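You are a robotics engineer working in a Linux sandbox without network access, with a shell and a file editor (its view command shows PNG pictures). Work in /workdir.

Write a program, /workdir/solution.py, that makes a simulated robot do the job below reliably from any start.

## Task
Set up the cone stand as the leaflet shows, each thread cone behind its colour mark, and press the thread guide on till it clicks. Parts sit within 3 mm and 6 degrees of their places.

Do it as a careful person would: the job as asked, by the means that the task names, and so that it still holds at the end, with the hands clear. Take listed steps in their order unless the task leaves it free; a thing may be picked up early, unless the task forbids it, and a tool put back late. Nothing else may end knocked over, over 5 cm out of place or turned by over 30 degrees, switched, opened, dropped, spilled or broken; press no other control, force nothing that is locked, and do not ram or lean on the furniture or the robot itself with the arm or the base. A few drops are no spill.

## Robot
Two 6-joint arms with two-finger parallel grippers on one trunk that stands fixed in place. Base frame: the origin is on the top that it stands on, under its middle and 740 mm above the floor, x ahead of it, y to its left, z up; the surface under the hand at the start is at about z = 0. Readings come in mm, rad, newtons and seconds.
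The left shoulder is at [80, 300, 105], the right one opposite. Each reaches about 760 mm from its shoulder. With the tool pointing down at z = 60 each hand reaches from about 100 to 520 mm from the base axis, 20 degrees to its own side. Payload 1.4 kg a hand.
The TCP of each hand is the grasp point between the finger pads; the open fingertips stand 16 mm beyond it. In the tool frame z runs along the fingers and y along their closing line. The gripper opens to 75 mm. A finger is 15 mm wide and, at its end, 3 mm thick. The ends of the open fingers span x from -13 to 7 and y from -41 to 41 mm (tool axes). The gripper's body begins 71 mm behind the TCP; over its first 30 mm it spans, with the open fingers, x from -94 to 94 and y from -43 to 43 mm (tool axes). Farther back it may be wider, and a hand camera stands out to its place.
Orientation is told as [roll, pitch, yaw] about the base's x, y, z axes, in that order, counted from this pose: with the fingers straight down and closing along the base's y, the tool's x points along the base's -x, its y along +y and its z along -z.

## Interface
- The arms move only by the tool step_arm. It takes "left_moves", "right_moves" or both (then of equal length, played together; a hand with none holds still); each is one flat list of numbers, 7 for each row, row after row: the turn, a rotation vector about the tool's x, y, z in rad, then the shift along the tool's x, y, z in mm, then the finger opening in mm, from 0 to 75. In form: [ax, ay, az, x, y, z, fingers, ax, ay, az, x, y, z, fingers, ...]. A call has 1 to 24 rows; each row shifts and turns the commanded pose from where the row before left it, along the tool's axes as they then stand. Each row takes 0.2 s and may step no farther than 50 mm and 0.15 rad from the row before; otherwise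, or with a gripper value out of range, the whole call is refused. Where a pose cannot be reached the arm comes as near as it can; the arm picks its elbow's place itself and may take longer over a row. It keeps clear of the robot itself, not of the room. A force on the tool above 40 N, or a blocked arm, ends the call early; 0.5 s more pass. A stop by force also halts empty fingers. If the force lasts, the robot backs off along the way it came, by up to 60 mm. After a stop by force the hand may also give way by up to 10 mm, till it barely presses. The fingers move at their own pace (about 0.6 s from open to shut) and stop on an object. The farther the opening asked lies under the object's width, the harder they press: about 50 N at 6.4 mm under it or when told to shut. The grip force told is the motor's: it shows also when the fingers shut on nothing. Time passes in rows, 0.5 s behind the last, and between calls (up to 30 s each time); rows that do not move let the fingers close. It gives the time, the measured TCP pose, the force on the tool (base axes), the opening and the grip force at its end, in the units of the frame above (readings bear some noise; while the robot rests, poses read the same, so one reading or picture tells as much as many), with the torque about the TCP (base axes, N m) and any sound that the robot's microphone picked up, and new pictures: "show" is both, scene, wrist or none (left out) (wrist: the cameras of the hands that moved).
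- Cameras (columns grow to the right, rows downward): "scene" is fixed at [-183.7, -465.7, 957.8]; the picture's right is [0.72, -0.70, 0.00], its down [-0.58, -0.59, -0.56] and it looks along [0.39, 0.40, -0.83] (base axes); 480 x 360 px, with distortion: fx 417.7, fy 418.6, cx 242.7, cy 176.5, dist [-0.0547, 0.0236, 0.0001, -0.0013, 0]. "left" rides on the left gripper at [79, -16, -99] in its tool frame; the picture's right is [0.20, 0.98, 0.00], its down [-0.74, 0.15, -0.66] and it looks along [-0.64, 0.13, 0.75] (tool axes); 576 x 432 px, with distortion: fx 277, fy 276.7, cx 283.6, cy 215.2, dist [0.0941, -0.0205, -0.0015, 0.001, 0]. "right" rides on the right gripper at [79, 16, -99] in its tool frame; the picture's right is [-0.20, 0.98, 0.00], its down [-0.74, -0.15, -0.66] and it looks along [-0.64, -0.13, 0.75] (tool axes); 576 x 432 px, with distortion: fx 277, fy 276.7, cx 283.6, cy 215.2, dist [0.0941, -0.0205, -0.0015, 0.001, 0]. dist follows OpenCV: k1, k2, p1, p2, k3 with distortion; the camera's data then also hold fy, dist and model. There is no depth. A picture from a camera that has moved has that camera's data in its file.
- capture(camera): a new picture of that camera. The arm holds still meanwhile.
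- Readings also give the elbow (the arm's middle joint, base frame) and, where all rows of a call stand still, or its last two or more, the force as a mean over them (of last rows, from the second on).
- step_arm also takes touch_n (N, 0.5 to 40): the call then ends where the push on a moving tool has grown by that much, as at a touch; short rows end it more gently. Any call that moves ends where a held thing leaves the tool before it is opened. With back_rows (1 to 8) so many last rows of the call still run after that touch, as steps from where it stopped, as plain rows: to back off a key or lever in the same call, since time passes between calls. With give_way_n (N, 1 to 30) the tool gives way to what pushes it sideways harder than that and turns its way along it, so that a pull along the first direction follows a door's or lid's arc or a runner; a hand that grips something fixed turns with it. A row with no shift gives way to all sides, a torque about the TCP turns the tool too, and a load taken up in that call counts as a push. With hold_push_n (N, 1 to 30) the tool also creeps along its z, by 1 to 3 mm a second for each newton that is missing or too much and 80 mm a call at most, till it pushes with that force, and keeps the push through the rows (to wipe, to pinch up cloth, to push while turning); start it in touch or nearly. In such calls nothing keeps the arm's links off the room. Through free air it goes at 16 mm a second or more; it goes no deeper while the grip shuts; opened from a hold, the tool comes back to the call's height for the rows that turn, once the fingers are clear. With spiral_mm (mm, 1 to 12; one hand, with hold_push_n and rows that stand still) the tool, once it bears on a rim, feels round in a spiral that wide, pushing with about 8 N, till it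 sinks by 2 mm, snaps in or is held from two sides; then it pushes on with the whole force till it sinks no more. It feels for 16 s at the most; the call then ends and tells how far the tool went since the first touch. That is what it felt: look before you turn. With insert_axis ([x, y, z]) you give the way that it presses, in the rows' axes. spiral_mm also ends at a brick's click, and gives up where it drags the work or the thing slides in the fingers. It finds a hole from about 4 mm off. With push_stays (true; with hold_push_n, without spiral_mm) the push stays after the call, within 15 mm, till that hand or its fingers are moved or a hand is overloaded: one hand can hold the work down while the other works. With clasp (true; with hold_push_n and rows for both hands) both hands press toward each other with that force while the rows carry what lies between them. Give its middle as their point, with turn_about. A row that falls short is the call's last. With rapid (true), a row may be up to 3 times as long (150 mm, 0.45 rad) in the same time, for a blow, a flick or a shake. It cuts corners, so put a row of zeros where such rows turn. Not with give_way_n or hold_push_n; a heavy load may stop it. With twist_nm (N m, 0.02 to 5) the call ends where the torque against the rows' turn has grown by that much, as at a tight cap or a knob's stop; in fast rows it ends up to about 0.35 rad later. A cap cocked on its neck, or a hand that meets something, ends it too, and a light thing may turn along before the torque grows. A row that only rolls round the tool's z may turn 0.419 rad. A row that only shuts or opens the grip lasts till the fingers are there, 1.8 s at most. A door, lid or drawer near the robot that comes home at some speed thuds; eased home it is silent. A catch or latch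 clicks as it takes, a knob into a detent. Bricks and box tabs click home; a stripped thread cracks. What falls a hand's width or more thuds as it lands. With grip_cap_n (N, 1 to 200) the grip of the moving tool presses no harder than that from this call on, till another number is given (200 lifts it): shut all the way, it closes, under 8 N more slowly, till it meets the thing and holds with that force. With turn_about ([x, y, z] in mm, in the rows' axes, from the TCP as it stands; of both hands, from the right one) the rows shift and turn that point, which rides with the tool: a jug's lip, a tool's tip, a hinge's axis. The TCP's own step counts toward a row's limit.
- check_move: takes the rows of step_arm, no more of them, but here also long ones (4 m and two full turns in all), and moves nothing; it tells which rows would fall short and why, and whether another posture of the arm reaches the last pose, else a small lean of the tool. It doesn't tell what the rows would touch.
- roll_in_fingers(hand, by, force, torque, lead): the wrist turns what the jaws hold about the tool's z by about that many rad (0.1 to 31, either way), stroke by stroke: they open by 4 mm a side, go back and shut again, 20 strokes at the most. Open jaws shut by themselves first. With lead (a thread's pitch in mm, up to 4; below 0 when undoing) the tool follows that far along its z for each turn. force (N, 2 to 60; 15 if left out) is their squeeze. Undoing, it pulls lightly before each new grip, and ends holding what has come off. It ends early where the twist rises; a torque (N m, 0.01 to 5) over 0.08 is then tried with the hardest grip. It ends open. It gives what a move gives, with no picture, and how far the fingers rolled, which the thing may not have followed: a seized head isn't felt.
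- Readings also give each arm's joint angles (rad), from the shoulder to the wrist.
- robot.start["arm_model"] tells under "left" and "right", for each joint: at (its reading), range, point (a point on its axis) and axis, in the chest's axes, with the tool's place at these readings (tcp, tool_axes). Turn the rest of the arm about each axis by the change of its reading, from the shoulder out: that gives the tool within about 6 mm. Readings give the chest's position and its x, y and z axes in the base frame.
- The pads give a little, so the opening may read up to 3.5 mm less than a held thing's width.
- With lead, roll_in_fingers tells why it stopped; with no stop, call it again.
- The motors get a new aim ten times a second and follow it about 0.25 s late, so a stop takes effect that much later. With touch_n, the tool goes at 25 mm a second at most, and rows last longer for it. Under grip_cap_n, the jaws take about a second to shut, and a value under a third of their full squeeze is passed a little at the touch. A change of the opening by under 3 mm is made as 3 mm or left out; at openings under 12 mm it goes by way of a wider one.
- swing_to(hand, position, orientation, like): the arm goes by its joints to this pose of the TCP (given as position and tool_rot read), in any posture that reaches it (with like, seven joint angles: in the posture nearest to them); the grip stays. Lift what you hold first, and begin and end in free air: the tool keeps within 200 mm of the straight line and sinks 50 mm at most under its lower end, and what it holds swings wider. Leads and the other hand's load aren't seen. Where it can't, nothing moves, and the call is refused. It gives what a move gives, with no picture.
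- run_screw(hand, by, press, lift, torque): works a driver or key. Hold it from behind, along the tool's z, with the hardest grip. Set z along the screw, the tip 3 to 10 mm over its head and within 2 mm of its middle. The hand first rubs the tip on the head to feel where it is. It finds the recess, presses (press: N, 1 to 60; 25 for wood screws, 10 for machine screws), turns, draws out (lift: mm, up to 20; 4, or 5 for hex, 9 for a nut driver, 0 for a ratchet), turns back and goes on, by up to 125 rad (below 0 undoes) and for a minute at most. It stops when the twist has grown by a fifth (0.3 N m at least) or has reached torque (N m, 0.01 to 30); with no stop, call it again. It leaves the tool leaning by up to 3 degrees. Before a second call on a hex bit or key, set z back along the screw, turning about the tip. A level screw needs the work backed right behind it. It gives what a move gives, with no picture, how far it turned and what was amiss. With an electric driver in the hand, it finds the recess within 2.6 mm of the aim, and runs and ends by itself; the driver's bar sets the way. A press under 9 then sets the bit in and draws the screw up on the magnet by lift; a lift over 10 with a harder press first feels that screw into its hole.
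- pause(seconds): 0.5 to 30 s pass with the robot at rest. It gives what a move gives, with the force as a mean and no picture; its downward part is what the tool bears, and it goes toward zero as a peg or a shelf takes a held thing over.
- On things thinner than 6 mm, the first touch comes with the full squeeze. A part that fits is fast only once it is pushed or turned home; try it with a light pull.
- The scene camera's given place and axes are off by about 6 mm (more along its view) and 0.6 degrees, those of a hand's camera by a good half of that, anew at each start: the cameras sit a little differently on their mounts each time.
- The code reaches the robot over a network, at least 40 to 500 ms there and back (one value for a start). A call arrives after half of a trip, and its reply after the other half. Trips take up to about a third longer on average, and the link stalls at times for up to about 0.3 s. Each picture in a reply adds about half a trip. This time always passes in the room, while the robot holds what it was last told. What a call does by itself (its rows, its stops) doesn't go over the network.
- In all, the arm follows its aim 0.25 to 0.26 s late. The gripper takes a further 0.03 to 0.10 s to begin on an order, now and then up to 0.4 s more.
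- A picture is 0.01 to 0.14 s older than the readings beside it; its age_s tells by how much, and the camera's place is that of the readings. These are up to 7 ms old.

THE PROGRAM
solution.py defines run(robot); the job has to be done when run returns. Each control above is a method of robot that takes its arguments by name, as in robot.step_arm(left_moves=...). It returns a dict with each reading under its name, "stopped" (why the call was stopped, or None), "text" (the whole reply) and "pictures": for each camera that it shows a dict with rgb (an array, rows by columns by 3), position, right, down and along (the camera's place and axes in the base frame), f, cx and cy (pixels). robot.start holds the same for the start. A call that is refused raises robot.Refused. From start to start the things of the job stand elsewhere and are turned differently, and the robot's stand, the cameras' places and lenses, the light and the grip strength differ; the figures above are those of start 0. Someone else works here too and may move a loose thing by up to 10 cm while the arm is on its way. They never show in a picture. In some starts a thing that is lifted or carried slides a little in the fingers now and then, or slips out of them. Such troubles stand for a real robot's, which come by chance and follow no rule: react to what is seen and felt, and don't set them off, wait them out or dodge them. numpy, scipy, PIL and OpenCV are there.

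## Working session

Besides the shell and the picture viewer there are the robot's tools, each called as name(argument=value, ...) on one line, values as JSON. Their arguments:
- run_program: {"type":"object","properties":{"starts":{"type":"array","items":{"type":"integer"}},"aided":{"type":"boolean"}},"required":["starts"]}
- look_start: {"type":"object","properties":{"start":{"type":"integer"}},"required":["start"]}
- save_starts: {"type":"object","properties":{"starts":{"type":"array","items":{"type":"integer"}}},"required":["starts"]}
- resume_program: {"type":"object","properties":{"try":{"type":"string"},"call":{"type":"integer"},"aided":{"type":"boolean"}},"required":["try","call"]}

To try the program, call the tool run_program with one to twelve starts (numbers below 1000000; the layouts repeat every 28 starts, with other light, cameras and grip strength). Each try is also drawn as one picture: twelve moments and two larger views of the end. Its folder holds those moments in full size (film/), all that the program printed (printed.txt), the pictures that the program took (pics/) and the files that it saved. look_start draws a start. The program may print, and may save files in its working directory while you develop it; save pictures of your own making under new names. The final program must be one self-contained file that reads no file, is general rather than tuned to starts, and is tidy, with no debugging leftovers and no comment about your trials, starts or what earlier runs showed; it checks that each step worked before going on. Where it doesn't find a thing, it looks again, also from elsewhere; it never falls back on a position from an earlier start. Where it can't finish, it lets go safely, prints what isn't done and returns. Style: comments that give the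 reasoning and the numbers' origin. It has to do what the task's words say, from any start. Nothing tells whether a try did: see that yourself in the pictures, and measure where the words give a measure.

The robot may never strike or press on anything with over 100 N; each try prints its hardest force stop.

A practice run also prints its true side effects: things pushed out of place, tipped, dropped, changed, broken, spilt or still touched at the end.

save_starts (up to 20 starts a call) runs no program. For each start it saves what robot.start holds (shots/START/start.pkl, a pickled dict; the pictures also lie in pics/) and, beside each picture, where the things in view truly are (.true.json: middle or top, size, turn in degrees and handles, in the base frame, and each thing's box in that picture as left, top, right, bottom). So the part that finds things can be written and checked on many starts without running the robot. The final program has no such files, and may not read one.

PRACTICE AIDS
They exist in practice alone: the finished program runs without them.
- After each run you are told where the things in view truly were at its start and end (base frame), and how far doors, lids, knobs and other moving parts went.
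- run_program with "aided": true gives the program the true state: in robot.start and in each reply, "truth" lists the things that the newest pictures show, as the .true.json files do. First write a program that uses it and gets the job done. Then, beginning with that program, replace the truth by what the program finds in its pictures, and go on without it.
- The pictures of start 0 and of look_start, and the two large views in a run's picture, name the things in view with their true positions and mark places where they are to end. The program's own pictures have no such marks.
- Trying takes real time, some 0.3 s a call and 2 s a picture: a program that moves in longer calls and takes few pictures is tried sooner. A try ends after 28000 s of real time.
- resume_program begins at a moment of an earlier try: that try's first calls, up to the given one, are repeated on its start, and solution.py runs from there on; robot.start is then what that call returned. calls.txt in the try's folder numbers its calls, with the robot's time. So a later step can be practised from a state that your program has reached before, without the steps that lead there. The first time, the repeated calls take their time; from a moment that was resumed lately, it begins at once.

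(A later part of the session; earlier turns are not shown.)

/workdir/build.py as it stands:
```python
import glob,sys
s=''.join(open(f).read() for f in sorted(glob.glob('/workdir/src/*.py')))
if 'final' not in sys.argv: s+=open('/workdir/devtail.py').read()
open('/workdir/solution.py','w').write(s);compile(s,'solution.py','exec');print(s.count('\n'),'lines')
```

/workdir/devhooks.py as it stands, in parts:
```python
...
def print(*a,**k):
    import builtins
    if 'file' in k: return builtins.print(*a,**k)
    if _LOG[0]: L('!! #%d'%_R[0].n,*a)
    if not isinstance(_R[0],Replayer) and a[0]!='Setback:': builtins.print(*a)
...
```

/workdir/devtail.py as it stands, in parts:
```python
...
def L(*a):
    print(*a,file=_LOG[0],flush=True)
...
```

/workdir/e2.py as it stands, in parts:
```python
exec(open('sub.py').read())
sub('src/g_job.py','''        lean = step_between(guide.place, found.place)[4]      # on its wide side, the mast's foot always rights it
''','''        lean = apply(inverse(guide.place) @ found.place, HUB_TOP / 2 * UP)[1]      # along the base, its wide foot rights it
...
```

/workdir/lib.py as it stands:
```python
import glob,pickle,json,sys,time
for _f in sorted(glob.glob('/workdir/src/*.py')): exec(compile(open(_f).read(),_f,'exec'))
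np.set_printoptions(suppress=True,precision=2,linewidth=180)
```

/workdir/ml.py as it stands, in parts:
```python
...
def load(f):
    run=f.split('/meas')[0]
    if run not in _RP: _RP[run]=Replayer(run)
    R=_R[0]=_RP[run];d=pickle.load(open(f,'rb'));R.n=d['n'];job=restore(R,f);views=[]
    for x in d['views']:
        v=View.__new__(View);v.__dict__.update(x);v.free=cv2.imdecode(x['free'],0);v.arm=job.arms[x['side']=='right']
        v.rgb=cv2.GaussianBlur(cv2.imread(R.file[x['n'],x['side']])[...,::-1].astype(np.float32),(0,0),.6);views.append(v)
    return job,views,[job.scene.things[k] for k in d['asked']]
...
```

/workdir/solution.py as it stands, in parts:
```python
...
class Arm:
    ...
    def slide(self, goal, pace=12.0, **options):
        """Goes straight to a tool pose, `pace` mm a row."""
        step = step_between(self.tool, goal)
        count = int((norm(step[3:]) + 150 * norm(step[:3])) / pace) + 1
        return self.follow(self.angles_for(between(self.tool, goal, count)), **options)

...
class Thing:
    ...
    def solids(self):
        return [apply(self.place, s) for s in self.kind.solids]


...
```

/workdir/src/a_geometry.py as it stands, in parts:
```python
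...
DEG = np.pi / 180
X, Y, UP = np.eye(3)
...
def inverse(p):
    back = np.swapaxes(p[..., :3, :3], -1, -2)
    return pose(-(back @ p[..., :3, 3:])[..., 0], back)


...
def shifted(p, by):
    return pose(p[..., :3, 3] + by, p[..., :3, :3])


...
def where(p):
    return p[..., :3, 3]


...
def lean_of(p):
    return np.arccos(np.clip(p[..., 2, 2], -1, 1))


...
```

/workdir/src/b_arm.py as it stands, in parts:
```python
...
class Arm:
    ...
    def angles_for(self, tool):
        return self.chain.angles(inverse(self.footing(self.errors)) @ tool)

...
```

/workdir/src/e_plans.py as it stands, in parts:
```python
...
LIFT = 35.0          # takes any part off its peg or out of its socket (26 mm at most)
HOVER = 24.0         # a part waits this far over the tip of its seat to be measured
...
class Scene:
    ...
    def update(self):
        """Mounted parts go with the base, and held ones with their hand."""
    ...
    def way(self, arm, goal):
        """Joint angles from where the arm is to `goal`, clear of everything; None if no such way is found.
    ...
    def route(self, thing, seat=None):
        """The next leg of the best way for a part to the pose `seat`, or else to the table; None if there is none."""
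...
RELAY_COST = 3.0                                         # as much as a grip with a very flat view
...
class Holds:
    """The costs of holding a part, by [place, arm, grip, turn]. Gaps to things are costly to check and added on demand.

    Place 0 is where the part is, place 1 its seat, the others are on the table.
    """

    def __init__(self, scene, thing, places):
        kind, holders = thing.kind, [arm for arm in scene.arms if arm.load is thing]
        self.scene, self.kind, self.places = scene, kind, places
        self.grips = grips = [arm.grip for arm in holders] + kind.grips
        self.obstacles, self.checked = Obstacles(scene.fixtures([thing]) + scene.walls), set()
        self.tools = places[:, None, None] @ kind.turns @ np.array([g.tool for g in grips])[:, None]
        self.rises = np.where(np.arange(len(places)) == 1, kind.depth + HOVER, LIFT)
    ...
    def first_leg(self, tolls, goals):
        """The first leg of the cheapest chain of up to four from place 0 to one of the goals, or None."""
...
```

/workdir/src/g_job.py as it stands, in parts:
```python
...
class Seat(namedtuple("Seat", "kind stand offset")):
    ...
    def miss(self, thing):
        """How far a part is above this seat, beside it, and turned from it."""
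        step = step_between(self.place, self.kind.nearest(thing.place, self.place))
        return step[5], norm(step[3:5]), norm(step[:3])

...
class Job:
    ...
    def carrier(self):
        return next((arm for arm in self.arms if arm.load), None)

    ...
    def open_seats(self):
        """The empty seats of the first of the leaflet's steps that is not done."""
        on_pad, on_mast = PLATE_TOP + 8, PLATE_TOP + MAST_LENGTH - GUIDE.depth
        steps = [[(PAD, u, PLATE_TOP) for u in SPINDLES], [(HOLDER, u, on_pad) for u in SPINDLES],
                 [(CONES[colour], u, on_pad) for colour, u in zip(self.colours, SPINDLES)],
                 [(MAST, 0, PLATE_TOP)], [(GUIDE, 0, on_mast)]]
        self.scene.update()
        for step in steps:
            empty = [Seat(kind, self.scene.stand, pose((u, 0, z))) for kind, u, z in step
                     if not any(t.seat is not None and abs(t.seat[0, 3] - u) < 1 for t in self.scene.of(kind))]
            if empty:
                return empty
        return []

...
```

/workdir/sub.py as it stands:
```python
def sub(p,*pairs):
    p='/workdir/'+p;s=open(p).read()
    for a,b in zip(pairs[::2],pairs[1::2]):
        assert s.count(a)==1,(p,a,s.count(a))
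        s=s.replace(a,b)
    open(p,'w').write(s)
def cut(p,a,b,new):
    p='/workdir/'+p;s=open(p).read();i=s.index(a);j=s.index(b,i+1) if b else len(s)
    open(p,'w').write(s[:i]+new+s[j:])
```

```bash
cd /workdir && cat lg.sh; W=190 ./lg.sh 041_start312 110 170; echo ......; W=190 ./lg.sh 041_start312 262 312
```

```text
#!/bin/bash
# lg.sh RUN FROM TO : log lines between two call numbers
awk -v a=$2 -v b=${3:-99999} '{if(match($0,/#[0-9]+/)) n=substr($0,RSTART+1,RLENGTH-1)+0} n>=a&&n<=b' runs/$1*/dev.log | grep -v '^    \|^  File' | sed 's/  */ /g;s/\[ /[/g;s/; the commanded pose.*//' | cut -c1-${W:-170}
 see #115 v2 base d[1.5 0.1 -0.5] 0.2deg s0.92 n386 | pad d[-1.3 1.3 0.6] 0.4deg s0.93 n67 rel [53.3 -1.6 114.1] [-0.3 -0. ] 
 appr #118 short 0.0 miss [0.1 -0.6 -2.8] [0.3 -0.1 0.2] F [-0.5, -2.2, -0.4]
 see #120 v2 base d[1.4 1. 0.1] 0.1deg s0.93 n414 | pad d[-0.7 1. 0.4] 0.4deg s0.95 n76 rel [54.5 -1.2 94.4] [0.3 0. ] 
 appr #121 short 0.0 miss [-0.1 -0.2 0.3] [-0.2 0.4 0.1] F [-0.3, -3.1, 0.9]
 sink #123 ahead 18.1 of 17.3 F [-0.4, -0.6, 4.0]
 see #125 v2 base d[-0.2 0.3 -0.6] 0.1deg s0.92 n405 | pad d[-0.6 1. 0.6] 4.9deg s0.88 n68 rel [54.4 0.2 79.4] [2.8 2.6] 
 NOT ENTERED
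 see #128 v2 base d[-0.1 -0.3 0.5] 0.1deg s0.93 n421 | pad d[0.3 -0.4 -0.2] 0.7deg s0.98 n77 rel [53.7 1.2 92.2] [4.2 2.5] 
 see #131 v2 base d[-1.7 -1.1 0.4] 0.1deg s0.93 n399 | pad d[-0.5 0.7 0.1] 0.6deg s0.87 n68 rel [51.9 2.3 104.2] [1. 0.] 
 appr #133 short 0.0 miss [0.5 0.4 -1. ] [-0.1 0.1 -0. ] F [0.2, -1.4, 0.7]
 watcher True 0.8s
 see #137 v3 base d[0.4 0.3 -0. ] 0.1deg s0.93 n621 | pad d[-0.2 0.1 0. ] 0.3deg s0.86 n82 rel [54.2 0.3 95.9] [-0.1 0.1] 
 appr #142 short 0.0 miss [0.1 0.2 -1.9] [0.1 -0.1 0.2] F [0.2, -2.1, 1.5]
 sink #145 ahead 18.9 of 15.1 F [-0.3, -1.3, 4.0]
 see #147 v2 base d[0.6 0.8 -0.9] 0.1deg s0.92 n425 | pad d[-1.6 4. 4.4] 34.2deg s1.00 n46 rel [53.6 0.5 78.6] [27.9 12.6] SLIPFIT
 NOT ENTERED
 see #150 v2 base d[0.4 -0.3 0.6] 0.1deg s0.91 n403 | pad d[-0.1 -0.4 -0. ] 2.0deg s0.98 n44 rel [50.8 -0.8 90.8] [28.5 15. ] 
!! #150 Setback: the felt pad is far off its line
 see #154 v1 pad d[0.1 -0.2 -0. ] 0.3deg s0.98 n46 at [277.5 -207.8 106.9] 
 appr #160 short 0.0 miss [0.6 0.3 -0.6] [0. 0. -0.1] F [-0.4, -1.1, 0.1]
 sink #162 ahead 0.0 of 17.4 F [-0.5, 0.7, -1.1]
 set down #165 [142. -120. 27.]
 see #166 v1 pad d[-0.5 1. -2.7] 2.0deg s0.20 n11 at [139.6 -118.9 7.3] FAIL
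!! #166 Setback: the felt pad is not where it was
......
 see #263 v1 pad d[-0.1 1.1 -0.7] 1.3deg s0.97 n61 at [338.9 249. 11.9] 
 appr #267 short 0.0 miss [0.8 -0.4 0.2] [0.2 -0.1 -0.3] F [0.1, -1.4, 0.0]
 grip #268 49.0 8.9
 grip #269 48.2 4.8
 see #271 v1 pad d[-2. -0.5 2. ] 1.8deg s0.97 n56 at [337.3 248.1 39.6] 
 watcher True 0.7s
 see #277 v2 base d[-1.9 -1.2 0.3] 0.2deg s0.93 n452 | pad d[-0.9 1.1 1. ] 0.4deg s0.84 n58 rel [-136.5 1.6 111. ] [0.4 -0.6] 
 appr #280 short 0.0 miss [-0.1 0.4 -0.6] [-0. 0.3 -0.2] F [-1.1, 2.1, -1.5]
 see #282 v2 base d[1.8 0.8 0.1] 0.2deg s0.92 n441 | pad d[-0.1 0.2 0.1] 0.0deg s0.91 n64 rel [-131.8 -0.6 96.5] [0.3 0.1] 
 appr #284 short 0.0 miss [-1.2 1.1 -2. ] [0.3 0.2 0.1] F [-1.7, 1.5, -1.0]
 sink #286 ahead 7.2 of 15.0 F [-1.0, -0.5, 2.3]
 see #288 v2 base d[0.1 0.5 -0.4] 0.1deg s0.91 n410 | pad d[-0.7 0.6 0.5] 0.6deg s0.76 n55 rel [-131.8 -0.3 73.1] [-0.9 0.8] 
 sink #291 ahead 0.0 of 64.1 F [-0.3, 0.5, -0.5]
!! #291 Setback: the felt pad sticks on its way down
 see #295 v1 pad d[-3.1 4.9 2.3] 54.6deg s0.85 n35 at [270.1 -21.4 106.4] SLIPFIT
 appr #301 short 0.0 miss [0.7 -0.5 1.5] [0.1 -0.3 0. ] F [0.3, 0.6, 0.0]
 sink #302 ahead -0.2 of 19.5 F [-0.5, -0.3, 0.6]
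 set down #305 [146. -36. 37.]
 see #306 v1 pad d[-1.8 -0.1 -1.4] 1.5deg s0.18 n10 at [137.8 -30.1 14. ] FAIL
!! #306 Setback: the felt pad is not where it was
```

```bash
cd /workdir && W=190 ./lg.sh 041_start308 245 300; echo ......; W=190 ./lg.sh 041_start317 345 425
```

```text
== #246 578s cone holder [266. 205. 5.] -> [54. 0. 20.] left cost 2.1 tilt 41 0.2s
 see #251 v1 holder d[2. 1.7 2.6] 0.2deg s0.83 n45 at [268.1 206.5 7.9] 
 appr #256 short 0.0 miss [-0.6 0.4 -0.6] [0.1 0.2 -0. ] F [-0.1, -0.9, 0.9]
 grip #257 31.3 26.4
 grip #258 31.3 26.1
 see #260 v1 holder d[-0.1 0.4 -0.6] 1.9deg s0.90 n40 at [268.3 206.2 37.7] 
 watcher True 0.7s
 see #266 v2 base d[-0.2 -0.5 1. ] 0.2deg s0.90 n345 | holder d[-1. 3.1 1. ] 2.4deg s0.87 n50 rel [51.1 -0.8 109.9] [2. 0.7] 
 appr #269 short 0.0 miss [-0.4 0.2 -1. ] [-0.2 -0.1 0.2] F [0.4, -1.2, 0.3]
 see #271 v2 base d[-0.2 0.2 0.5] 0.1deg s0.91 n326 | holder d[-0.9 0.1 -0.1] 1.2deg s0.85 n38 rel [54.7 -1.1 95.6] [-0.5 0.7] 
 appr #275 short 0.0 miss [-0.1 0.3 -0.7] [0.1 -0. 0.2] F [-1.0, 1.0, -1.0]
 sink #277 ahead 16.8 of 16.3 F [0.7, 0.2, 3.5]
 see #279 v2 base d[-0.3 0.9 -0.7] 0.2deg s0.93 n294 | holder d[-2.1 10.3 3.4] 34.0deg s0.73 n35 rel [54.8 -0.5 81.2] [28.9 6.3] SLIPFIT
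 NOT ENTERED
 see #282 v2 base d[0.5 -0.4 0.5] 0.2deg s0.92 n310 | holder d[0.2 -0.2 -0.3] 0.4deg s0.90 n41 rel [46.4 -3.3 90.6] [31.6 6.7] 
!! #282 Setback: the cone holder is far off its line
 see #286 v1 holder d[0.7 -0.8 -0.4] 0.7deg s0.79 n31 at [176.8 -118.8 106.3] 
 appr #293 short 0.0 miss [1. -0.4 -0.4] [0.1 0. -0.1] F [-0.6, 0.7, 0.2]
 sink #295 ahead 10.8 of 17.6 F [1.0, 1.9, 4.4]
 set down #298 [440. 306. 23.]
 see #299 v1 holder d[0.1 2.8 0.5] 0.9deg s0.77 n41 at [440.8 280.2 16.6] 
== #299 672s cone holder [354. 287. 4.] -> [54. 0. 20.] left cost 0.1 tilt 6 0.1s
......
 see #347 v1 holder d[2.3 -2.8 2.6] 5.3deg s0.69 n37 at [434.2 289.1 21. ] 
 see #349 v1 holder d[0.2 0.4 0.8] 0.9deg s0.63 n36 at [434.3 289.5 21.8] 
 appr #353 short 0.0 miss [0.1 0.6 1.1] [0.2 -0.3 0.1] F [-3.3, -2.8, 0.5]
 grip #354 31.9 27.4
 grip #355 31.9 27.7
 see #357 v1 holder d[-0.8 -0.4 0.1] 3.3deg s0.69 n27 at [433.4 288.8 54.8] 
 watcher True 0.2s
 see #363 v2 base d[-0. 2.1 -0.3] 0.5deg s0.76 n152 | holder d[0.1 -1.9 0.6] 2.8deg s0.81 n42 rel [-129.7 -1.8 110.5] [-2.7 -0.6] 
 see #366 v2 base d[1.3 -0.9 1.6] 0.1deg s0.84 n174 | holder d[0.9 -0.6 0.7] 2.6deg s0.80 n43 rel [-131.8 -0.1 106. ] [-1.7 -2.2] 
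 see #369 v2 base d[1.5 0.3 -0.2] 0.2deg s0.82 n172 | holder d[0.2 -0.4 -0.1] 0.2deg s0.79 n44 rel [-131.9 -0.6 108.3] [-0.1 -0.1] 
 appr #371 short 0.0 miss [-0.1 0.4 -1.3] [-0.1 0.2 -0.2] F [-0.1, 0.1, 0.3]
 see #373 v2 base d[-0. 0.1 -0.1] 0.0deg s0.86 n218 | holder d[0.8 1.1 -0.1] 2.0deg s0.59 n30 rel [-133.8 1.1 94.9] [1.3 -0.3] SLIPFIT
 appr #379 short 0.0 miss [0.2 -0.4 0.5] [0.1 -0.1 0.1] F [-0.4, -0.8, -0.6]
 sink #382 ahead 20.0 of 17.5 F [-4.3, 5.0, 8.8]
 see #384 v2 base d[-0.9 0.3 -1. ] 0.1deg s0.83 n201 | holder d[-6.7 7.9 1.9] 36.5deg s0.46 n30 rel [-134.4 -0.6 77.2] [24.3 20. ] FAIL SLIPFIT
!! #384 Setback: the cone holder is not where it was
 see #388 v1 holder d[-6.7 6.7 3.4] 41.6deg s0.64 n27 at [274.1 6.6 89.8] FAIL SLIPFIT
 appr #395 short 0.0 miss [-0.5 0.3 -1.1] [0.2 0.3 -0.1] F [0.0, 0.7, 2.0]
 sink #397 ahead 7.5 of 16.9 F [0.7, -1.0, 1.9]
 set down #400 [276. 9. 112.]
 GONE cone holder [283. -5. 82.] cone holder [282.2 -3.3 86.6] y-62.5 l1.1 s0.14 n15
stock #421 7 views 6s missing []
== #421 1078s cone holder [415. -20. 21.] -> [-132. 0. 20.] left cost 21.8 tilt 29 RELAY [200. 330. 25.] 6.4s
```

```bash
cd /workdir && grep -H 'set down #' runs/*/dev.log | sed 's/\/dev.log: *set down//; s/[][]/ /g' | awk '{z=$NF+0; n++; if (z>75) print} END {print n" set-downs"}'; sed -n '/def route/,/return leg/p' src/e_plans.py
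```

```text
runs/024_start4 #461  118. -58. 107. 
runs/025_start128 #533  115.  96.  76. 
runs/025_start130 #477   320. -241.   81. 
runs/026_start144 #232   401. -252.  136. 
runs/026_start147 #292  116.  62.  78. 
runs/031_start199 #369  115.  63.  77. 
runs/031_start205 #274  115.  62.  79. 
runs/033_start232 #690  269. -82. 255. 
runs/041_start317 #400  276.   9. 112. 
98 set-downs
    def route(self, thing, seat=None):
        """The next leg of the best way for a part to the pose `seat`, or else to the table; None if there is none."""
        kind = thing.kind
        yaws = about(UP, circle(12))
        usual = kind.stances[:1] if kind.round else yaws @ kind.stances[0]
        choices = [[], usual, [*usual, *(y @ s for s in kind.stances[1:] for y in yaws)]]
        if thing not in self.loose():       # if all else fails, it is put down as it hangs in the fingers
            underside = np.r_[where(thing.place)[:2], np.vstack(thing.solids())[:, 2].min()]
            choices.append(yaws @ shifted(thing.place, -underside))
        for stances in choices:
            spare, crowding = self.spare_places(thing, np.reshape(stances, (-1, 4, 4)))
            holds = Holds(self, thing, np.concatenate([[thing.place, thing.place if seat is None else seat], spare]))
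            goals = np.r_[False, seat is not None, [seat is None] * len(spare)].astype(bool)
            leg = holds.first_leg(np.r_[0, 0, RELAY_COST + crowding], goals)
            if leg and (len(stances) or leg.cost < RELAY_COST):
                break
        return leg
```

```bash
cd /workdir && W=170 ./lg.sh 033_start232 660 720; echo ....; W=170 ./lg.sh 026_start144 205 250; echo ....; W=170 ./lg.sh 024_start4 440 470; ls runs/041_start317/meas | tr '\n' ' ' | cut -c1-600; cat ml.py
```

```text
 appr #661 short 0.0 miss [0.4 0.3 -0.4] [0. -0.1 -0.2] F [-0.7, 0.1, 0.5]
 watcher True 0.2s
 see #666 v3 base d[-0.5 -0.7 0.2] 0.0deg s0.87 n428 | guide d[-0.8 1.8 -0.2] 3.4deg s0.41 n92 rel [-2. 1.3 219.9] [0.7 3.2] SLIPFIT
 appr #669 short 0.0 miss [-0.5 0.2 0.7] [0.2 -0.1 -0.1] F [0.2, -0.4, 1.3]
 sink #671 ahead 22.0 of 17.7 F [-0.5, -0.1, 4.0]
 see #673 v2 base d[-1.8 -1.6 -0.8] 1.2deg s0.83 n204 | guide d[0. -0.9 0. ] 2.8deg s0.41 n70 rel [-5.1 4.8 204.4] [3.7 -2. ] SLIPFIT
 NOT ENTERED
 see #676 v2 base d[1.9 -0.2 1.7] 1.3deg s0.86 n219 | guide d[-1.2 1.8 -0.2] 6.5deg s0.43 n77 rel [-2.1 1.2 208. ] [-1.7 8.5] FAIL SLIPFIT
!! #676 Setback: the thread guide is not where it was
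 see #680 v1 guide d[0.9 -0.1 -2.5] 8.5deg s0.45 n44 at [272. -102.6 229.5] FAIL SLIPFIT
 appr #686 short 0.0 miss [0.4 0.2 0.6] [0.4 -0.1 0. ] F [0.6, 0.4, 0.9]
 sink #687 ahead -0.1 of 18.6 F [0.0, 0.8, 0.8]
 #689 r 3r [269.6 -65.2 270. ] F [0.4, -0.7, -1.3] w 15.5 0.0 heard: thud
 set down #690 [269. -82. 255.]
 GONE thread guide [271. -102. 226.] thread guide [270. -103.3 224.9] y103.7 l0.7 s0.23 n15
stock #713 6 views 12s missing []
== #713 1545s thread guide [247. -134. 15.] -> [0. 0. 190.] right cost 24.6 tilt 52 RELAY [444. -354. 27.] 4.2s
 see #717 v1 guide d[-2.8 3.5 2.5] 2.8deg s0.43 n46 at [244.5 -130.2 17.7] FAIL
!! #717 Setback: the thread guide is not where it was
....
 see #205 v2 base d[-0. 0.1 -1.4] 0.2deg s0.92 n411 | mast d[0.9 -0.4 -0. ] 0.7deg s0.42 n55 rel [8.7 3.1 73.9] [-2.4 -1. ] SLIPFIT
 see #208 v2 base d[-0.2 0.3 -0.8] 0.1deg s0.91 n409 | mast d[0.1 0.7 -0.1] 0.2deg s0.46 n60 rel [7.5 3.8 74.1] [-1.9 -1. ] SLIPFIT
 appr #211 short 22.1 miss [7. -4.2 22.1] [-1.7 -2.6 1.7] F [-1.8, 3.9, -2.0]
 watcher True 0.4s
 see #215 v3 base d[0.1 -0.4 1. ] 0.3deg s0.93 n649 | mast d[-0.9 9.4 -0.5] 4.9deg s0.72 n134 rel [2.1 11.7 74.4] [2.7 -2.7] 
 appr #216 short 29.8 miss [2.6 -1.1 29.8] [-1.1 -2.5 1.6] F [1.8, -0.6, 5.6]
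 #219 l 9r [265.9 -199.3 225.1] F [0.7, -0.5, -0.6] w 7.0 31.9 {'touch_n': 10.0} stopped in row 9 (left hand): the arm was blocked
 sink #219 7.3 of 46.8 F [0.7, -0.5, -0.6]
 see #221 v2 base d[1. 0.3 -0.2] 0.3deg s0.96 n245 | mast d[3.4 49. -13. ] 22.9deg s0.86 n37 rel [52.6 15.1 68.4] [-2.7 -10.8] SLIPFIT
 NOT ENTERED
 see #223 v2 base d[0.3 -0. -0.1] 0.1deg s0.97 n246 | mast d[0.4 -0.4 0.1] 0.2deg s0.86 n38 rel [51.4 15.7 67.1] [-2.4 -10.8] 
!! #223 Setback: the mast is far off its line
 appr #230 short 33.5 miss [2.5 -5.2 33.5] [0.6 -3.2 0.2] F [1.2, -0.7, 3.3]
 set down #232 [401. -252. 136.]
 see #233 v1 mast d[-6.1 -3.1 1.3] 1.1deg s0.11 n7 at [379.7 -285.3 46.5] FAIL
!! #233 Setback: the mast is not where it was
 GONE mast [386. -282. 45.] mast [388.2 -282.8 50.2] y-55.4 l9.8 s0.31 n55
stock #250 5 views 9s missing []
 NO ROUTE ['green thread cone', 'red thread cone', 'blue thread cone']
!! #250 Setback: no mast is to be seen that can be brought to its place
....
 appr #440 short 0.0 miss [-1. -0. -0.8] [0. 0.2 0.1] F [-0.8, 0.9, -0.6]
 grip #441 44.5 22.2
 see #443 v1 cone d[0.3 0.8 0.5] 0.3deg s0.68 n76 at [403.9 -506.7 37.9] 
 watcher True 0.2s
 see #449 v2 base d[-0.9 1.9 0.1] 0.3deg s0.96 n435 | cone d[22. -4.1 -24.3] 17.4deg s0.91 n159 rel [65.6 28.3 83.1] [-3.2 -17.3] SLIPFIT
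!! #449 Setback: the red thread cone is far off its line
 see #452 v1 cone d[0.3 0.2 0.2] 0.3deg s0.85 n93 at [304.6 -220.6 83.1] 
 appr #458 short 0.0 miss [0.3 -1.5 0.1] [0.2 0.3 0.1] F [0.1, 0.1, -0.6]
 sink #459 9.5 of 18.1 F [0.2, 0.2, 6.9]
 set down #461 [118. -58. 107.]
 see #462 v1 cone d[1.1 0.3 -0. ] 1.1deg s1.00 n83 at [106.2 -63.2 0.7] 
== #462 1110s red thread cone [106. -63. 1.] -> [54. 0. 20.] right cost 0.0 tilt 18 0.1s
 see #465 v1 cone d[-0.5 0.8 -0.1] 0.2deg s0.87 n88 at [105.7 -62.4 0.6] 
 appr #469 short 0.0 miss [-0.5 -0.4 0.1] [0.1 0.1 0.1] F [-0.6, -0.2, 1.1]
 grip #470 44.5 21.2
068.pkl 076.pkl 083.pkl 087.pkl 092.pkl 098.pkl 105.pkl 113.pkl 120.pkl 124.pkl 132.pkl 138.pkl 144.pkl 152.pkl 158.pkl 163.pkl 168.pkl 174.pkl 180.pkl 189.pkl 196.pkl 200.pkl 205.pkl 211.pkl 217.pkl 224.pkl 231.pkl 235.pkl 240.pkl 250.pkl 258.pkl 264.pkl 267.pkl 271.pkl 276.pkl 287.pkl 295.pkl 302.pkl 306.pkl 312.pkl 323.pkl 347.pkl 349.pkl 357.pkl 363.pkl 366.pkl 369.pkl 373.pkl 384.pkl 388.pkl 427.pkl 441.pkl 453.pkl 457.pkl 465.pkl 477.pkl 484.pkl 492.pkl 499.pkl 502.pkl 508.pkl 513.pkl 524.pkl 532.pkl 538.pkl 542.pkl 550.pkl 556.pkl 562.pkl 570.pkl 577.pkl 581.pkl 587.pkl 592.pkl 599.pkl 
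# loads saved measure calls
exec(open("/workdir/lib.py").read())
exec(open('/workdir/devtail.py').read())
_LOG[0]=sys.stdout;_CFG.update(nodump=1,dir='/workdir/v/ov')
_RP={}
def load(f):
    run=f.split('/meas')[0]
    if run not in _RP: _RP[run]=Replayer(run)
    R=_R[0]=_RP[run];d=pickle.load(open(f,'rb'));R.n=d['n'];job=restore(R,f);views=[]
    for x in d['views']:
        v=View.__new__(View);v.__dict__.update(x);v.free=cv2.imdecode(x['free'],0);v.arm=job.arms[x['side']=='right']
        v.rgb=cv2.GaussianBlur(cv2.imread(R.file[x['n'],x['side']])[...,::-1].astype(np.float32),(0,0),.6);views.append(v)
    return job,views,[job.scene.things[k] for k in d['asked']]
def cases(pattern,test):
    for f in sorted(glob.glob('/workdir/runs/%s*/meas/*.pkl'%pattern)):
        d=pickle.load(open(f,'rb'))
        if test([d['things'][k][0] for k in d['asked']],d): yield f
def tag(f): return f.split('start')[1].replace('/meas/',':')[:-4]
```

```bash
cd /workdir && cp -r src bak/src12 && python3 - <<'E'
exec(open('sub.py').read())
sub('src/e_plans.py',
'''            holds = Holds(self, thing, np.concatenate([[thing.place, thing.place if seat is None else seat], spare]))
            goals = np.r_[False, seat is not None, [seat is None] * len(spare)].astype(bool)
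            leg = holds.first_leg(np.r_[0, 0, RELAY_COST + crowding], goals)
''',
'''            holds = Holds(self, thing, np.concatenate([[thing.place, thing.place if seat is None else seat], spare]))
            goals = np.r_[False, seat is not None, [seat is None] * len(spare)].astype(bool)
            leg = holds.first_leg(np.r_[0, np.inf if seat is None else 0, RELAY_COST + crowding], goals)
''')
E
cat > t3.py <<'E'
exec(open('ml.py').read())
for f in sys.argv[1:]:
    job,views,th=load('/workdir/runs/'+f);import time;t=time.time()
    leg=job.scene.route(job.carrier.load);L(f,leg and (leg.cost,where(leg.give).round(),leg.last),'%.1fs'%(time.time()-t))
    if leg:
        p=leg.give@inverse(leg.grip.tool);L('   part at',where(p).round(),'lean',lean_of(p)/DEG,'way',(lambda w:w is not None)(job.scene.way(leg.arm,leg.arm.angles_for(shifted(leg.give,LIFT*UP)))))
E
OMP_NUM_THREADS=1 python3 t3.py 041_start317/meas/388.pkl 033_start232/meas/680.pkl 041_start312/meas/154.pkl 041_start308/meas/286.pkl; grep -H 'thud' runs/03[3-9]*/dev.log runs/04*/dev.log | cut -c1-200
```

```text
041_start317/meas/388.pkl (np.float64(4.370854319904545), array([173., 275.,  25.]), np.False_) 3.1s
   part at [160. 252.  18.] lean 94.99999999999999 way True
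033_start232/meas/680.pkl (np.float64(11.344562887685733), array([ 441., -309.,   23.]), np.False_) 1.5s
   part at [ 440. -330.   -0.] lean 0.0 way True
041_start312/meas/154.pkl (np.float64(3.430843611168183), array([ 140., -151.,   27.]), np.False_) 2.5s
   part at [ 140. -150.   17.] lean 34.14729475148199 way True
041_start308/meas/286.pkl (np.float64(3.824074051080995), array([439., 336.,  23.]), np.False_) 1.1s
   part at [440. 309.  18.] lean 94.99999999999997 way True
runs/033_start232/dev.log:  #689 r 3r [269.6 -65.2 270. ] F [0.4, -0.7, -1.3] w 15.5 0.0   heard: thud
runs/033_start247/dev.log:  #580 r 24r [ 239.2 -174.8  267.3] F [-0.6, 0.4, 0.5] w 0.0 35.5  stopped in row 22 (right hand): the held thing left the tool; the commanded pose is now the measured one he
```

```bash
cd /workdir && cat > st5.py <<'E'
import glob,re,collections
C=collections.Counter();N=collections.Counter();rows=[]
for pre in ('027','033','034','040','041'):
  for r in sorted(glob.glob('runs/%s_*'%pre)):
    kind=None;ls=open(r+'/dev.log').read().split('\n')
    for i,l in enumerate(ls):
        m=re.match(r'== #\d+ \d+s (.*?) \[.*(left|right) cost (\S+) tilt (\d+)',l)
        if m: kind=m[1].split()[-1];tilt=int(m[4]);N[kind]+=1;side=m[2]
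        if 'NOT ENTERED' in l or 'sticks on' in l or (l.startswith('!!') and 'not where' in l and 'sink' in ls[i-2] and 'base d' in ls[i-1]):
            C[kind]+=1
            prev=[x for x in ls[max(0,i-9):i] if ' rel ' in x]
            f=lambda x:re.sub(r' +',' ',x[x.index('rel'):]) 
            s=[x for x in ls[max(0,i-4):i] if 'sink' in x]
            print(r[5:],kind,side[0],tilt,l.strip()[:28],'|',*[f(x) for x in prev[-2:]],'|',s and s[-1].strip()[5:])
print(C,N)
E
python3 st5.py
```

```text
027_start173 pad l 18 NOT ENTERED | rel [-52.5 -0.7 94.7] [-0.1 0.3]  rel [-52.8 -2. 83.1] [-0.4 -1.4]  | #166 1.8 of 14.9 F [1.9, -1.6, 7.1]
033_start224 pad l 24 NOT ENTERED | rel [53.9 -0.4 95. ] [ 0. -0.1]  rel [48.5 -3.9 70.3] [37. 16.8] SLIPFIT | #127 ahead 11.0 of 16.7 F [0.3, -1.8, 3.9]
033_start224 holder l 40 NOT ENTERED | rel [55.3 2.2 95.7] [-0.9 -3.8] SLIPFIT rel [56.2 -0.2 83.6] [ 1.6 -1. ]  | #371 ahead 14.7 of 15.9 F [1.4, -1.4, 6.9]
033_start224 guide l 32 NOT ENTERED | rel [ -0.2 1.5 219.6] [ 0.1 -0.4]  rel [ 3.8 1.5 211.9] [-3.9 -0.8]  | #685 ahead 18.1 of 17.9 F [-0.1, 0.0, 5.7]
033_start224 guide l 32 NOT ENTERED | rel [ 0.6 0.1 219.5] [-0.2 0.4]  rel [ 4.3 2.2 212.5] [-3.2 -0.9]  | #698 ahead 18.6 of 18.2 F [-0.6, 0.4, 5.9]
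033_start224 guide l 32 NOT ENTERED | rel [ 0.5 -0.4 219.8] [0.1 0.4]  rel [ 3. 1.9 212.1] [-2.9 -1.2]  | #712 ahead 18.0 of 17.6 F [0.1, 0.5, 7.4]
033_start224 guide l 32 NOT ENTERED | rel [ 0.3 0.6 218.7] [0.3 0.1]  rel [ 3.1 2.3 212.6] [-3.4 -1.5]  | #732 ahead 19.2 of 18.4 F [1.0, -1.0, 7.1]
033_start224 guide l 32 NOT ENTERED | rel [ 0.6 -0.9 220.6] [-0.1 0.8]  rel [ 3.9 1.9 212.5] [-3.6 -2. ]  | #745 ahead 19.0 of 18.4 F [0.5, 0.1, 6.3]
033_start224 guide l 32 NOT ENTERED | rel [ -1. 1.6 219.8] [0.4 0.3]  rel [ 4.8 1.2 212.3] [-3.9 -1.9]  | #760 ahead 18.6 of 18.1 F [0.4, 0.3, 6.9]
033_start224 guide l 32 NOT ENTERED | rel [ 0.2 2.6 219.3] [1. 0.6]  rel [ 3.3 1.1 212.3] [-4. -1.7]  | #774 ahead 18.7 of 18.1 F [-0.1, 0.0, 5.7]
033_start224 guide l 32 NOT ENTERED | rel [ 0.5 0.2 220.4] [-0.3 -0.6]  rel [ 4. 1. 212.3] [-3.7 -1.3]  | #790 ahead 19.1 of 18.3 F [-1.2, 0.9, 6.2]
033_start224 guide l 32 NOT ENTERED | rel [ -0.7 -0.8 219.7] [0.3 0.8]  rel [ 3.3 3.6 212.2] [-4. -2.6]  | #803 ahead 19.2 of 18.0 F [1.0, 0.5, 4.9]
033_start226 mast l 40 !! #525 Setback: the mast st | rel [-0.8 -0.7 49.8] [0.5 0.4]  rel [-0.4 -0.4 23.8] [0.6 0.3]  | #525 ahead 14.5 of 14.8 F [-0.2, -1.4, 4.1]
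033_start226 mast l 40 !! #546 Setback: the mast st | rel [-1.3 0.4 48.3] [0.2 0.2]  rel [-0.3 -0.3 26.8] [ 0.1 -0.1]  | #546 ahead 24.4 of 17.8 F [0.6, 1.0, 5.7]
033_start232 guide r 25 NOT ENTERED | rel [ 0.5 0.4 221.8] [-0. 0.2]  rel [ 0.5 23.7 192.1] [ 0.2 -7.9] SLIPFIT | #581 ahead 21.6 of 16.1 F [1.7, 0.7, 5.3]
033_start232 guide r 25 NOT ENTERED | rel [ -1. 0.4 221.1] [-2.1 0.4] SLIPFIT rel [ -3.7 -5.3 196.4] [-0.9 -1.2] SLIPFIT | #603 ahead 8.6 of 17.0 F [-2.2, -1.2, 4.2]
033_start232 guide r 25 NOT ENTERED | rel [ 1.8 0.4 220.4] [0.3 1.5] SLIPFIT rel [ 3.1 5.2 210.5] [-0. -3.1] SLIPFIT | #621 ahead 16.0 of 16.8 F [-0.3, -0.7, 5.1]
033_start232 guide r 25 NOT ENTERED | rel [ 0.2 1.4 218.9] [-0.2 -1.5] SLIPFIT rel [ -3.5 7.8 204.9] [ 2.7 -5.9] SLIPFIT | #650 ahead 21.2 of 16.5 F [-0.5, 0.8, 4.8]
033_start232 guide r 25 NOT ENTERED | rel [ -2. 1.3 219.9] [0.7 3.2] SLIPFIT rel [ -5.1 4.8 204.4] [ 3.7 -2. ] SLIPFIT | #671 ahead 22.0 of 17.7 F [-0.5, -0.1, 4.0]
034_start255 mast l 40 NOT ENTERED | rel [-0.7 -1.6 52.9] [-0.1 0.4]  rel [ 9.3 -0.7 36.5] [-2.5 -0.7]  | #561 ahead 18.8 of 18.4 F [-0.6, -1.1, 6.3]
034_start279 mast l 40 NOT ENTERED | rel [ 3. -2. 51.8] [-0.1 0.1]  rel [ 5.8 5.2 41.2] [-1.6 -1.1]  | #513 ahead 14.2 of 16.3 F [3.0, -2.3, 6.3]
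040_start305 guide l 35 NOT ENTERED | rel [ 0.6 -0.2 221.5] [0.3 0.4]  rel [ 5.4 4.9 210.3] [-4.2 0.9]  | #554 ahead 15.8 of 17.3 F [1.0, -1.0, 5.6]
040_start305 guide l 35 NOT ENTERED | rel [ 0.6 0.4 220.3] [0. 0.4]  rel [ 2. 4.3 209. ] [-1.4 -3.8]  | #576 ahead 15.5 of 15.0 F [0.6, 0.2, 3.5]
040_start305 guide l 35 NOT ENTERED | rel [ -2.8 0.3 221.5] [-0.3 0.5]  rel [ 0.8 3.7 210.9] [-2.3 -3.2]  | #599 ahead 15.9 of 16.8 F [-0.2, -0.8, 4.0]
041_start308 holder l 41 NOT ENTERED | rel [54.7 -1.1 95.6] [-0.5 0.7]  rel [54.8 -0.5 81.2] [28.9 6.3] SLIPFIT | #277 ahead 16.8 of 16.3 F [0.7, 0.2, 3.5]
041_start308 mast r 50 NOT ENTERED | rel [ 4.7 -0.9 49. ] [-0.5 0.4]  rel [-10.2 7.3 38.5] [ 2.3 -2. ]  | #610 ahead 20.3 of 17.5 F [-0.8, -0.5, 5.8]
041_start312 pad l 35 NOT ENTERED | rel [54.5 -1.2 94.4] [0.3 0. ]  rel [54.4 0.2 79.4] [2.8 2.6]  | #123 ahead 18.1 of 17.3 F [-0.4, -0.6, 4.0]
041_start312 pad l 35 NOT ENTERED | rel [54.2 0.3 95.9] [-0.1 0.1]  rel [53.6 0.5 78.6] [27.9 12.6] SLIPFIT | #145 ahead 18.9 of 15.1 F [-0.3, -1.3, 4.0]
041_start312 pad l 23 !! #291 Setback: the felt pa | rel [-131.8 -0.6 96.5] [0.3 0.1]  rel [-131.8 -0.3 73.1] [-0.9 0.8]  | #291 ahead 0.0 of 64.1 F [-0.3, 0.5, -0.5]
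041_start312 mast l 40 NOT ENTERED | rel [ 1.8 0.1 52.1] [-0.2 0.4]  rel [11.3 7.2 40.1] [-3.2 -1.7]  | #760 ahead 24.8 of 16.3 F [1.2, -2.2, 7.8]
041_start317 holder l 40 !! #384 Setback: the cone ho | rel [-133.8 1.1 94.9] [ 1.3 -0.3] SLIPFIT rel [-134.4 -0.6 77.2] [24.3 20. ] FAIL SLIPFIT | #382 ahead 20.0 of 17.5 F [-4.3, 5.0, 8.8]
Counter({'guide': 17, 'mast': 6, 'pad': 5, 'holder': 3}) Counter({'holder': 258, 'cone': 247, 'pad': 244, 'guide': 94, 'mast': 60})
```

```bash
cd /workdir && W=190 ./lg.sh 040_start305 515 680; W=190 ./lg.sh 033_start224 800 900 | head -50
```

```text
 appr #515 short 0.0 miss [-0.1 0.4 0.7] [0.1 -0.1 -0.1] F [-0.2, 0.9, -1.0]
 sink #516 ahead -2.0 of 17.7 F [0.7, -1.4, 0.8]
 see #518 v2 base d[0.3 -0.3 0.2] 0.1deg s0.83 n364 | mast d[0.1 0.1 0. ] 0.1deg s0.88 n83 rel [-0.2 -0.2 24. ] [0.2 0.3] 
 sink #519 ahead 3.3 of 15.0 F [0.5, -2.0, 2.9]
 see #523 v2 base d[-0.8 -0.8 0.4] 0.2deg s0.86 n378 | mast d[-1. -0.8 -3.3] 0.1deg s0.95 n135 rel [-0. -0.3 8.3] [0.1 0.1] 
== #523 1125s thread guide [421. -110. 11.] -> [0. 0. 190.] left cost 0.6 tilt 35 0.2s
 see #529 v1 guide d[3.9 3.4 -1. ] 3.6deg s0.87 n84 at [425. -106.6 9.8] 
 see #531 v1 guide d[-0.9 -1.1 -0.2] 1.4deg s0.84 n81 at [424.1 -107.7 9.7] 
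 appr #535 short 0.0 miss [-1.2 -0.8 -0.6] [0.2 0.3 -0.1] F [-2.8, 2.6, -0.4]
 grip #536 3.5 56.0
 grip #537 3.5 56.4
 see #539 v1 guide d[0.8 -0.4 -0.4] 3.5deg s0.72 n72 at [423.2 -104.7 31.1] 
 watcher True 0.4s
 see #544 v2 base d[1.7 -2.1 -1.2] 0.3deg s0.87 n239 | guide d[0.2 -0. -0.1] 1.2deg s0.77 n138 rel [-1.5 -1.1 235. ] [0.6 0.1] SLIPFIT
 appr #546 short 0.0 miss [0.1 -0.6 0.3] [0.2 0.2 -0. ] F [0.9, -1.3, 1.1]
 see #548 v2 base d[1.5 0.6 -0. ] 0.2deg s0.89 n258 | guide d[-0. 0.4 0.3] 0.5deg s0.73 n135 rel [0.6 -0.2 221.5] [0.3 0.4] 
 appr #553 short 0.0 miss [0.3 0.3 0.3] [0.1 -0.2 -0.1] F [-0.7, 1.5, -1.0]
 sink #554 ahead 15.8 of 17.3 F [1.0, -1.0, 5.6]
 see #556 v2 base d[-1.2 -1.3 -1.8] 0.7deg s0.78 n228 | guide d[-1. -1. -0.2] 5.0deg s0.69 n120 rel [5.4 4.9 210.3] [-4.2 0.9] 
 NOT ENTERED
 see #559 v2 base d[-0.3 0.5 1.2] 0.6deg s0.87 n249 | guide d[-0.1 0.7 0.1] 2.4deg s0.72 n131 rel [0.1 3. 215.9] [-0.2 2.9] 
 see #562 v2 base d[0.6 0.6 0.9] 0.2deg s0.88 n250 | guide d[-0. 1.1 0.6] 2.2deg s0.74 n138 rel [-0.2 0.2 229.4] [1.3 0.3] 
 appr #565 short 0.0 miss [-0.1 -0.1 0.4] [0. -0.2 -0.3] F [0.7, -1.4, 0.5]
 watcher True 0.4s
 see #569 v3 base d[0.5 1.4 0.6] 0.2deg s0.85 n306 | guide d[-0. -0. -0.] 0.6deg s0.70 n172 rel [0.6 0.4 220.3] [0. 0.4] 
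 appr #575 short 0.0 miss [0.4 0.3 -2. ] [-0.1 0.3 -0.1] F [-0.6, 0.8, -2.3]
 sink #576 ahead 15.5 of 15.0 F [0.6, 0.2, 3.5]
 see #578 v2 base d[-0.9 -0.1 -0.6] 0.7deg s0.78 n148 | guide d[0.1 -0.1 -0.3] 1.2deg s0.71 n113 rel [2. 4.3 209. ] [-1.4 -3.8] 
 NOT ENTERED
 see #581 v2 base d[-0.2 0.2 1.1] 0.7deg s0.86 n164 | guide d[0. -0.3 -0.2] 0.4deg s0.74 n120 rel [-1.2 3. 217.5] [1.2 -1.4] 
 see #584 v2 base d[1.3 1.1 0.1] 0.3deg s0.82 n136 | guide d[-0. 0.4 0.2] 0.2deg s0.69 n113 rel [0.6 -0.8 230.9] [-0.2 0.1] 
 appr #587 short 0.0 miss [0.2 0.5 -0.6] [0.2 0.1 -0. ] F [-1.0, -0.1, -1.6]
 watcher True 0.5s
 see #591 v3 base d[0.2 -1.8 -1.3] 0.1deg s0.82 n352 | guide d[-0.1 -0.3 -0. ] 0.8deg s0.64 n158 rel [-2.8 0.3 221.5] [-0.3 0.5] 
 appr #598 short 0.0 miss [0.3 -0.1 -0.2] [0. 0.3 0.1] F [0.2, -1.1, 0.0]
 sink #599 ahead 15.9 of 16.8 F [-0.2, -0.8, 4.0]
 see #601 v2 base d[-0.5 -1.2 -1.1] 0.7deg s0.78 n285 | guide d[-0.2 1.4 0.7] 0.3deg s0.76 n133 rel [0.8 3.7 210.9] [-2.3 -3.2] 
 NOT ENTERED
!! #602 Setback: the thread guide does not go on
 see #606 v1 guide d[0.1 -0.3 -0.4] 1.0deg s0.83 n86 at [291.2 -40.7 229.8] 
 watcher True 0.4s
 see #613 v2 base d[-0.5 1.6 1.2] 0.6deg s0.86 n141 | guide d[0.1 -0.7 -0.3] 0.8deg s0.70 n134 rel [3.1 2.4 230.3] [-0.4 0.7] 
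 appr #615 short 0.0 miss [-0.5 0.4 -0. ] [0.1 0.2 -0. ] F [-1.1, 2.9, -3.4]
 see #617 v2 base d[-0.3 -0.2 0.5] 0.3deg s0.87 n168 | guide d[-0. 0.2 0.2] 0.1deg s0.74 n138 rel [-1. 1.1 220.6] [0.4 0.2] 
 appr #619 short 0.0 miss [0.3 0.3 0.3] [0.1 -0.1 -0. ] F [1.0, -2.5, 0.9]
 sink #620 ahead -1.0 of 17.3 F [1.3, -1.9, 1.0]
 see #622 v2 base d[0.2 -0.2 -0.5] 0.3deg s0.89 n184 | guide d[0. -0. -0.1] 0.3deg s0.75 n130 rel [0.1 0.4 192.9] [0.5 -0.3] 
 sink #623 ahead 5.3 of 5.9 F [0.4, -0.7, 1.6]
 see #627 v2 base d[0.6 0.4 0.5] 0.2deg s0.92 n126 | guide d[0.2 -0.9 2.3] 0.8deg s0.74 n154 rel [1.1 0.3 191.8] [0.6 0.3] 
 see #633 v1 guide d[-2.4 -1.6 2.1] 5.3deg s0.57 n81 at [287. -41.7 192.6] 
 appr #638 short 0.0 miss [-0.1 0.4 0.9] [-0.2 0. 0.1] F [-0.1, 0.6, 1.5]
 sink #640 ahead 0.0 of 16.0 F [-2.0, -1.3, -1.6]
 #648 r 3r [288.4 -31.8 229.8] F [2.0, 1.6, 22.1] w 0.2 0.0 heard: snap
 press #649 snap
 TRUTH before y -1.0 z 204.0 yaw -100.0 base [292.0, -38.0, 42.0] -100.0
 see #663 v2 base d[-3.2 0.3 -0.1] 0.6deg s0.90 n521 | guide d[1.6 -0.8 -1.1] 5.4deg s0.63 n146 rel [-1.6 4. 189. ] [0.1 5.1] 
 flank ('right', 'tilt 30', 'yaw 165')
 see #666 v1 guide d[-0.2 -0.1 0.4] 4.1deg s0.69 n98 at [286.6 -41.7 190.7] 
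 appr #670 short 0.0 miss [-0.1 1.1 -0.1] [-0.1 0.2 -0.1] F [1.7, 1.0, 3.0]
 check #673 upright False left 3
 TRUTH before y 0.0 z 204.0 yaw -100.0 base [292.0, -38.0, 42.0] -100.0
 appr #802 short 0.0 miss [0.1 -0.3 1. ] [-0.2 -0. 0.3] F [0.2, -0.7, 0.2]
 sink #803 ahead 19.2 of 18.0 F [1.0, 0.5, 4.9]
 see #804 v1 base d[-2. -0.1 -1.2] 0.6deg s0.93 n89 | guide d[0.2 0.1 0.1] 0.6deg s0.78 n80 rel [3.3 3.6 212.2] [-4. -2.6] 
 NOT ENTERED
!! #805 Setback: the thread guide does not go on
 see #809 v1 guide d[0. -0.1 -0.1] 0.2deg s0.79 n81 at [180.4 -69.6 231.6] 
 appr #813 short 0.0 miss [-1.4 -0.2 -2.9] [0. -0.1 0. ] F [0.7, -0.8, 0.7]
 sink #815 ahead 24.8 of 15.1 F [-1.7, 4.1, 6.7]
 set down #818 [348. -82. 28.]
 see #819 v1 guide d[-0.5 -0.4 -3.1] 2.8deg s0.47 n43 at [351.1 -62.9 1.8] FAIL
!! #819 Setback: the thread guide is not where it was
stock #839 6 views 1s missing []
== #839 1811s thread guide [351. -66. 1.] -> [0. 0. 190.] right cost 0.6 tilt 32 0.1s
 see #842 v1 guide d[-1.6 -1.2 0. ] 2.7deg s0.73 n66 at [349.7 -67.3 1.1] 
 appr #846 short 0.0 miss [-0.3 -0.3 -1.1] [-0.1 0.3 0. ] F [-1.6, -0.8, 0.7]
 grip #847 3.9 50.5
 grip #848 3.9 49.8
 see #850 v1 guide d[0.4 1.6 -1.6] 3.1deg s0.82 n76 at [349. -65.7 34.9] 
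 watcher True 0.4s
 see #855 v2 base d[2.2 0.6 0.2] 0.5deg s0.86 n304 | guide d[0.1 0.1 0.1] 0.8deg s0.72 n106 rel [1.6 -0.3 234.3] [0.1 -0.5] 
 appr #857 short 0.0 miss [-0. -0.1 -0.3] [0. 0.1 0.1] F [0.3, 1.1, 0.0]
 see #859 v2 base d[0.6 0.1 -0.1] 0.1deg s0.86 n311 | guide d[-0.1 -0.4 0.1] 0.2deg s0.69 n107 rel [0.1 -0.5 221.1] [-0.2 -0.1] 
 appr #861 short 0.0 miss [0.1 -0.4 0.1] [0. 0. 0.2] F [0.5, 1.8, 1.4]
 sink #862 ahead -0.4 of 17.1 F [1.1, 1.3, 2.0]
 see #864 v2 base d[-0.3 -0.2 0.1] 0.1deg s0.88 n322 | guide d[-0.1 0. 0. ] 0.5deg s0.74 n125 rel [-0.5 0.1 193.9] [0.3 0.2] 
 sink #865 ahead 3.6 of 6.9 F [-0.9, 2.5, 4.2]
 see #869 v2 base d[-0.3 0.1 0.4] 0.1deg s0.88 n299 | guide d[0.2 -0.1 1.2] 2.0deg s0.80 n147 rel [0.1 0.2 190.8] [0. 1.9] 
 see #874 v1 guide d[0.7 -0.5 1.1] 2.9deg s0.75 n87 at [178.2 -69.4 191.7] 
 appr #879 short 0.0 miss [-0.6 -0.2 -0. ] [-0.2 -0.2 0. ] F [2.1, 0.6, 1.8]
 sink #881 ahead 0.0 of 16.0 F [0.0, -0.4, 0.6]
 #890 r 3r [180.9 -68.3 228.8] F [0.9, 1.7, 23.2] w 0.0 37.9 heard: snap
 press #892 snap
!! #899 Done.
real 2266 s cpu 128 s calls 899
```

```bash
cd /workdir && python3 - <<'E'
exec(open('sub.py').read())
sub('src/g_job.py',
'''        self.scene.update()
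        thing, rise = arm.load, LIFT + 5 - np.vstack(arm.load.solids())[:, 2].min()
        for above, beside, _ in (seat.miss(thing) for seat in self.open_seats() if seat.kind is thing.kind):
            rise = max(rise, thing.kind.depth + HOVER - above) if beside < 25 else rise
        if rise > 5:
            arm.slide(shifted(arm.tool, rise * UP), 5)
''',
'''        for least in (5, HOVER / 2):      # after a push, the first go may do little more than ease that
            self.scene.update()
            thing, rise = arm.load, LIFT + 5 - np.vstack(arm.load.solids())[:, 2].min()
            for above, beside, _ in (seat.miss(thing) for seat in self.open_seats() if seat.kind is thing.kind):
                rise = max(rise, thing.kind.depth + HOVER - above) if beside < 25 else rise
            if rise > least:
                arm.slide(shifted(arm.tool, rise * UP), 5)
''')
sub('src/e_plans.py',
'''    Place 0 is where the part is, place 1 its seat, the others are on the table.
''',
'''    Place 0 is where the part is, place 1 its seat (a mere filler if it is to be put aside), the others are on the table.
''')
E
python3 build.py final && python3 unused.py && cp solution.py bak/final042.py && rm -rf bak/src13 && cp -r src bak/src13 && awk 'length>128' solution.py
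```

```text
2120 lines
unused [('run', 2111)]
attrs []
undefined set()
```

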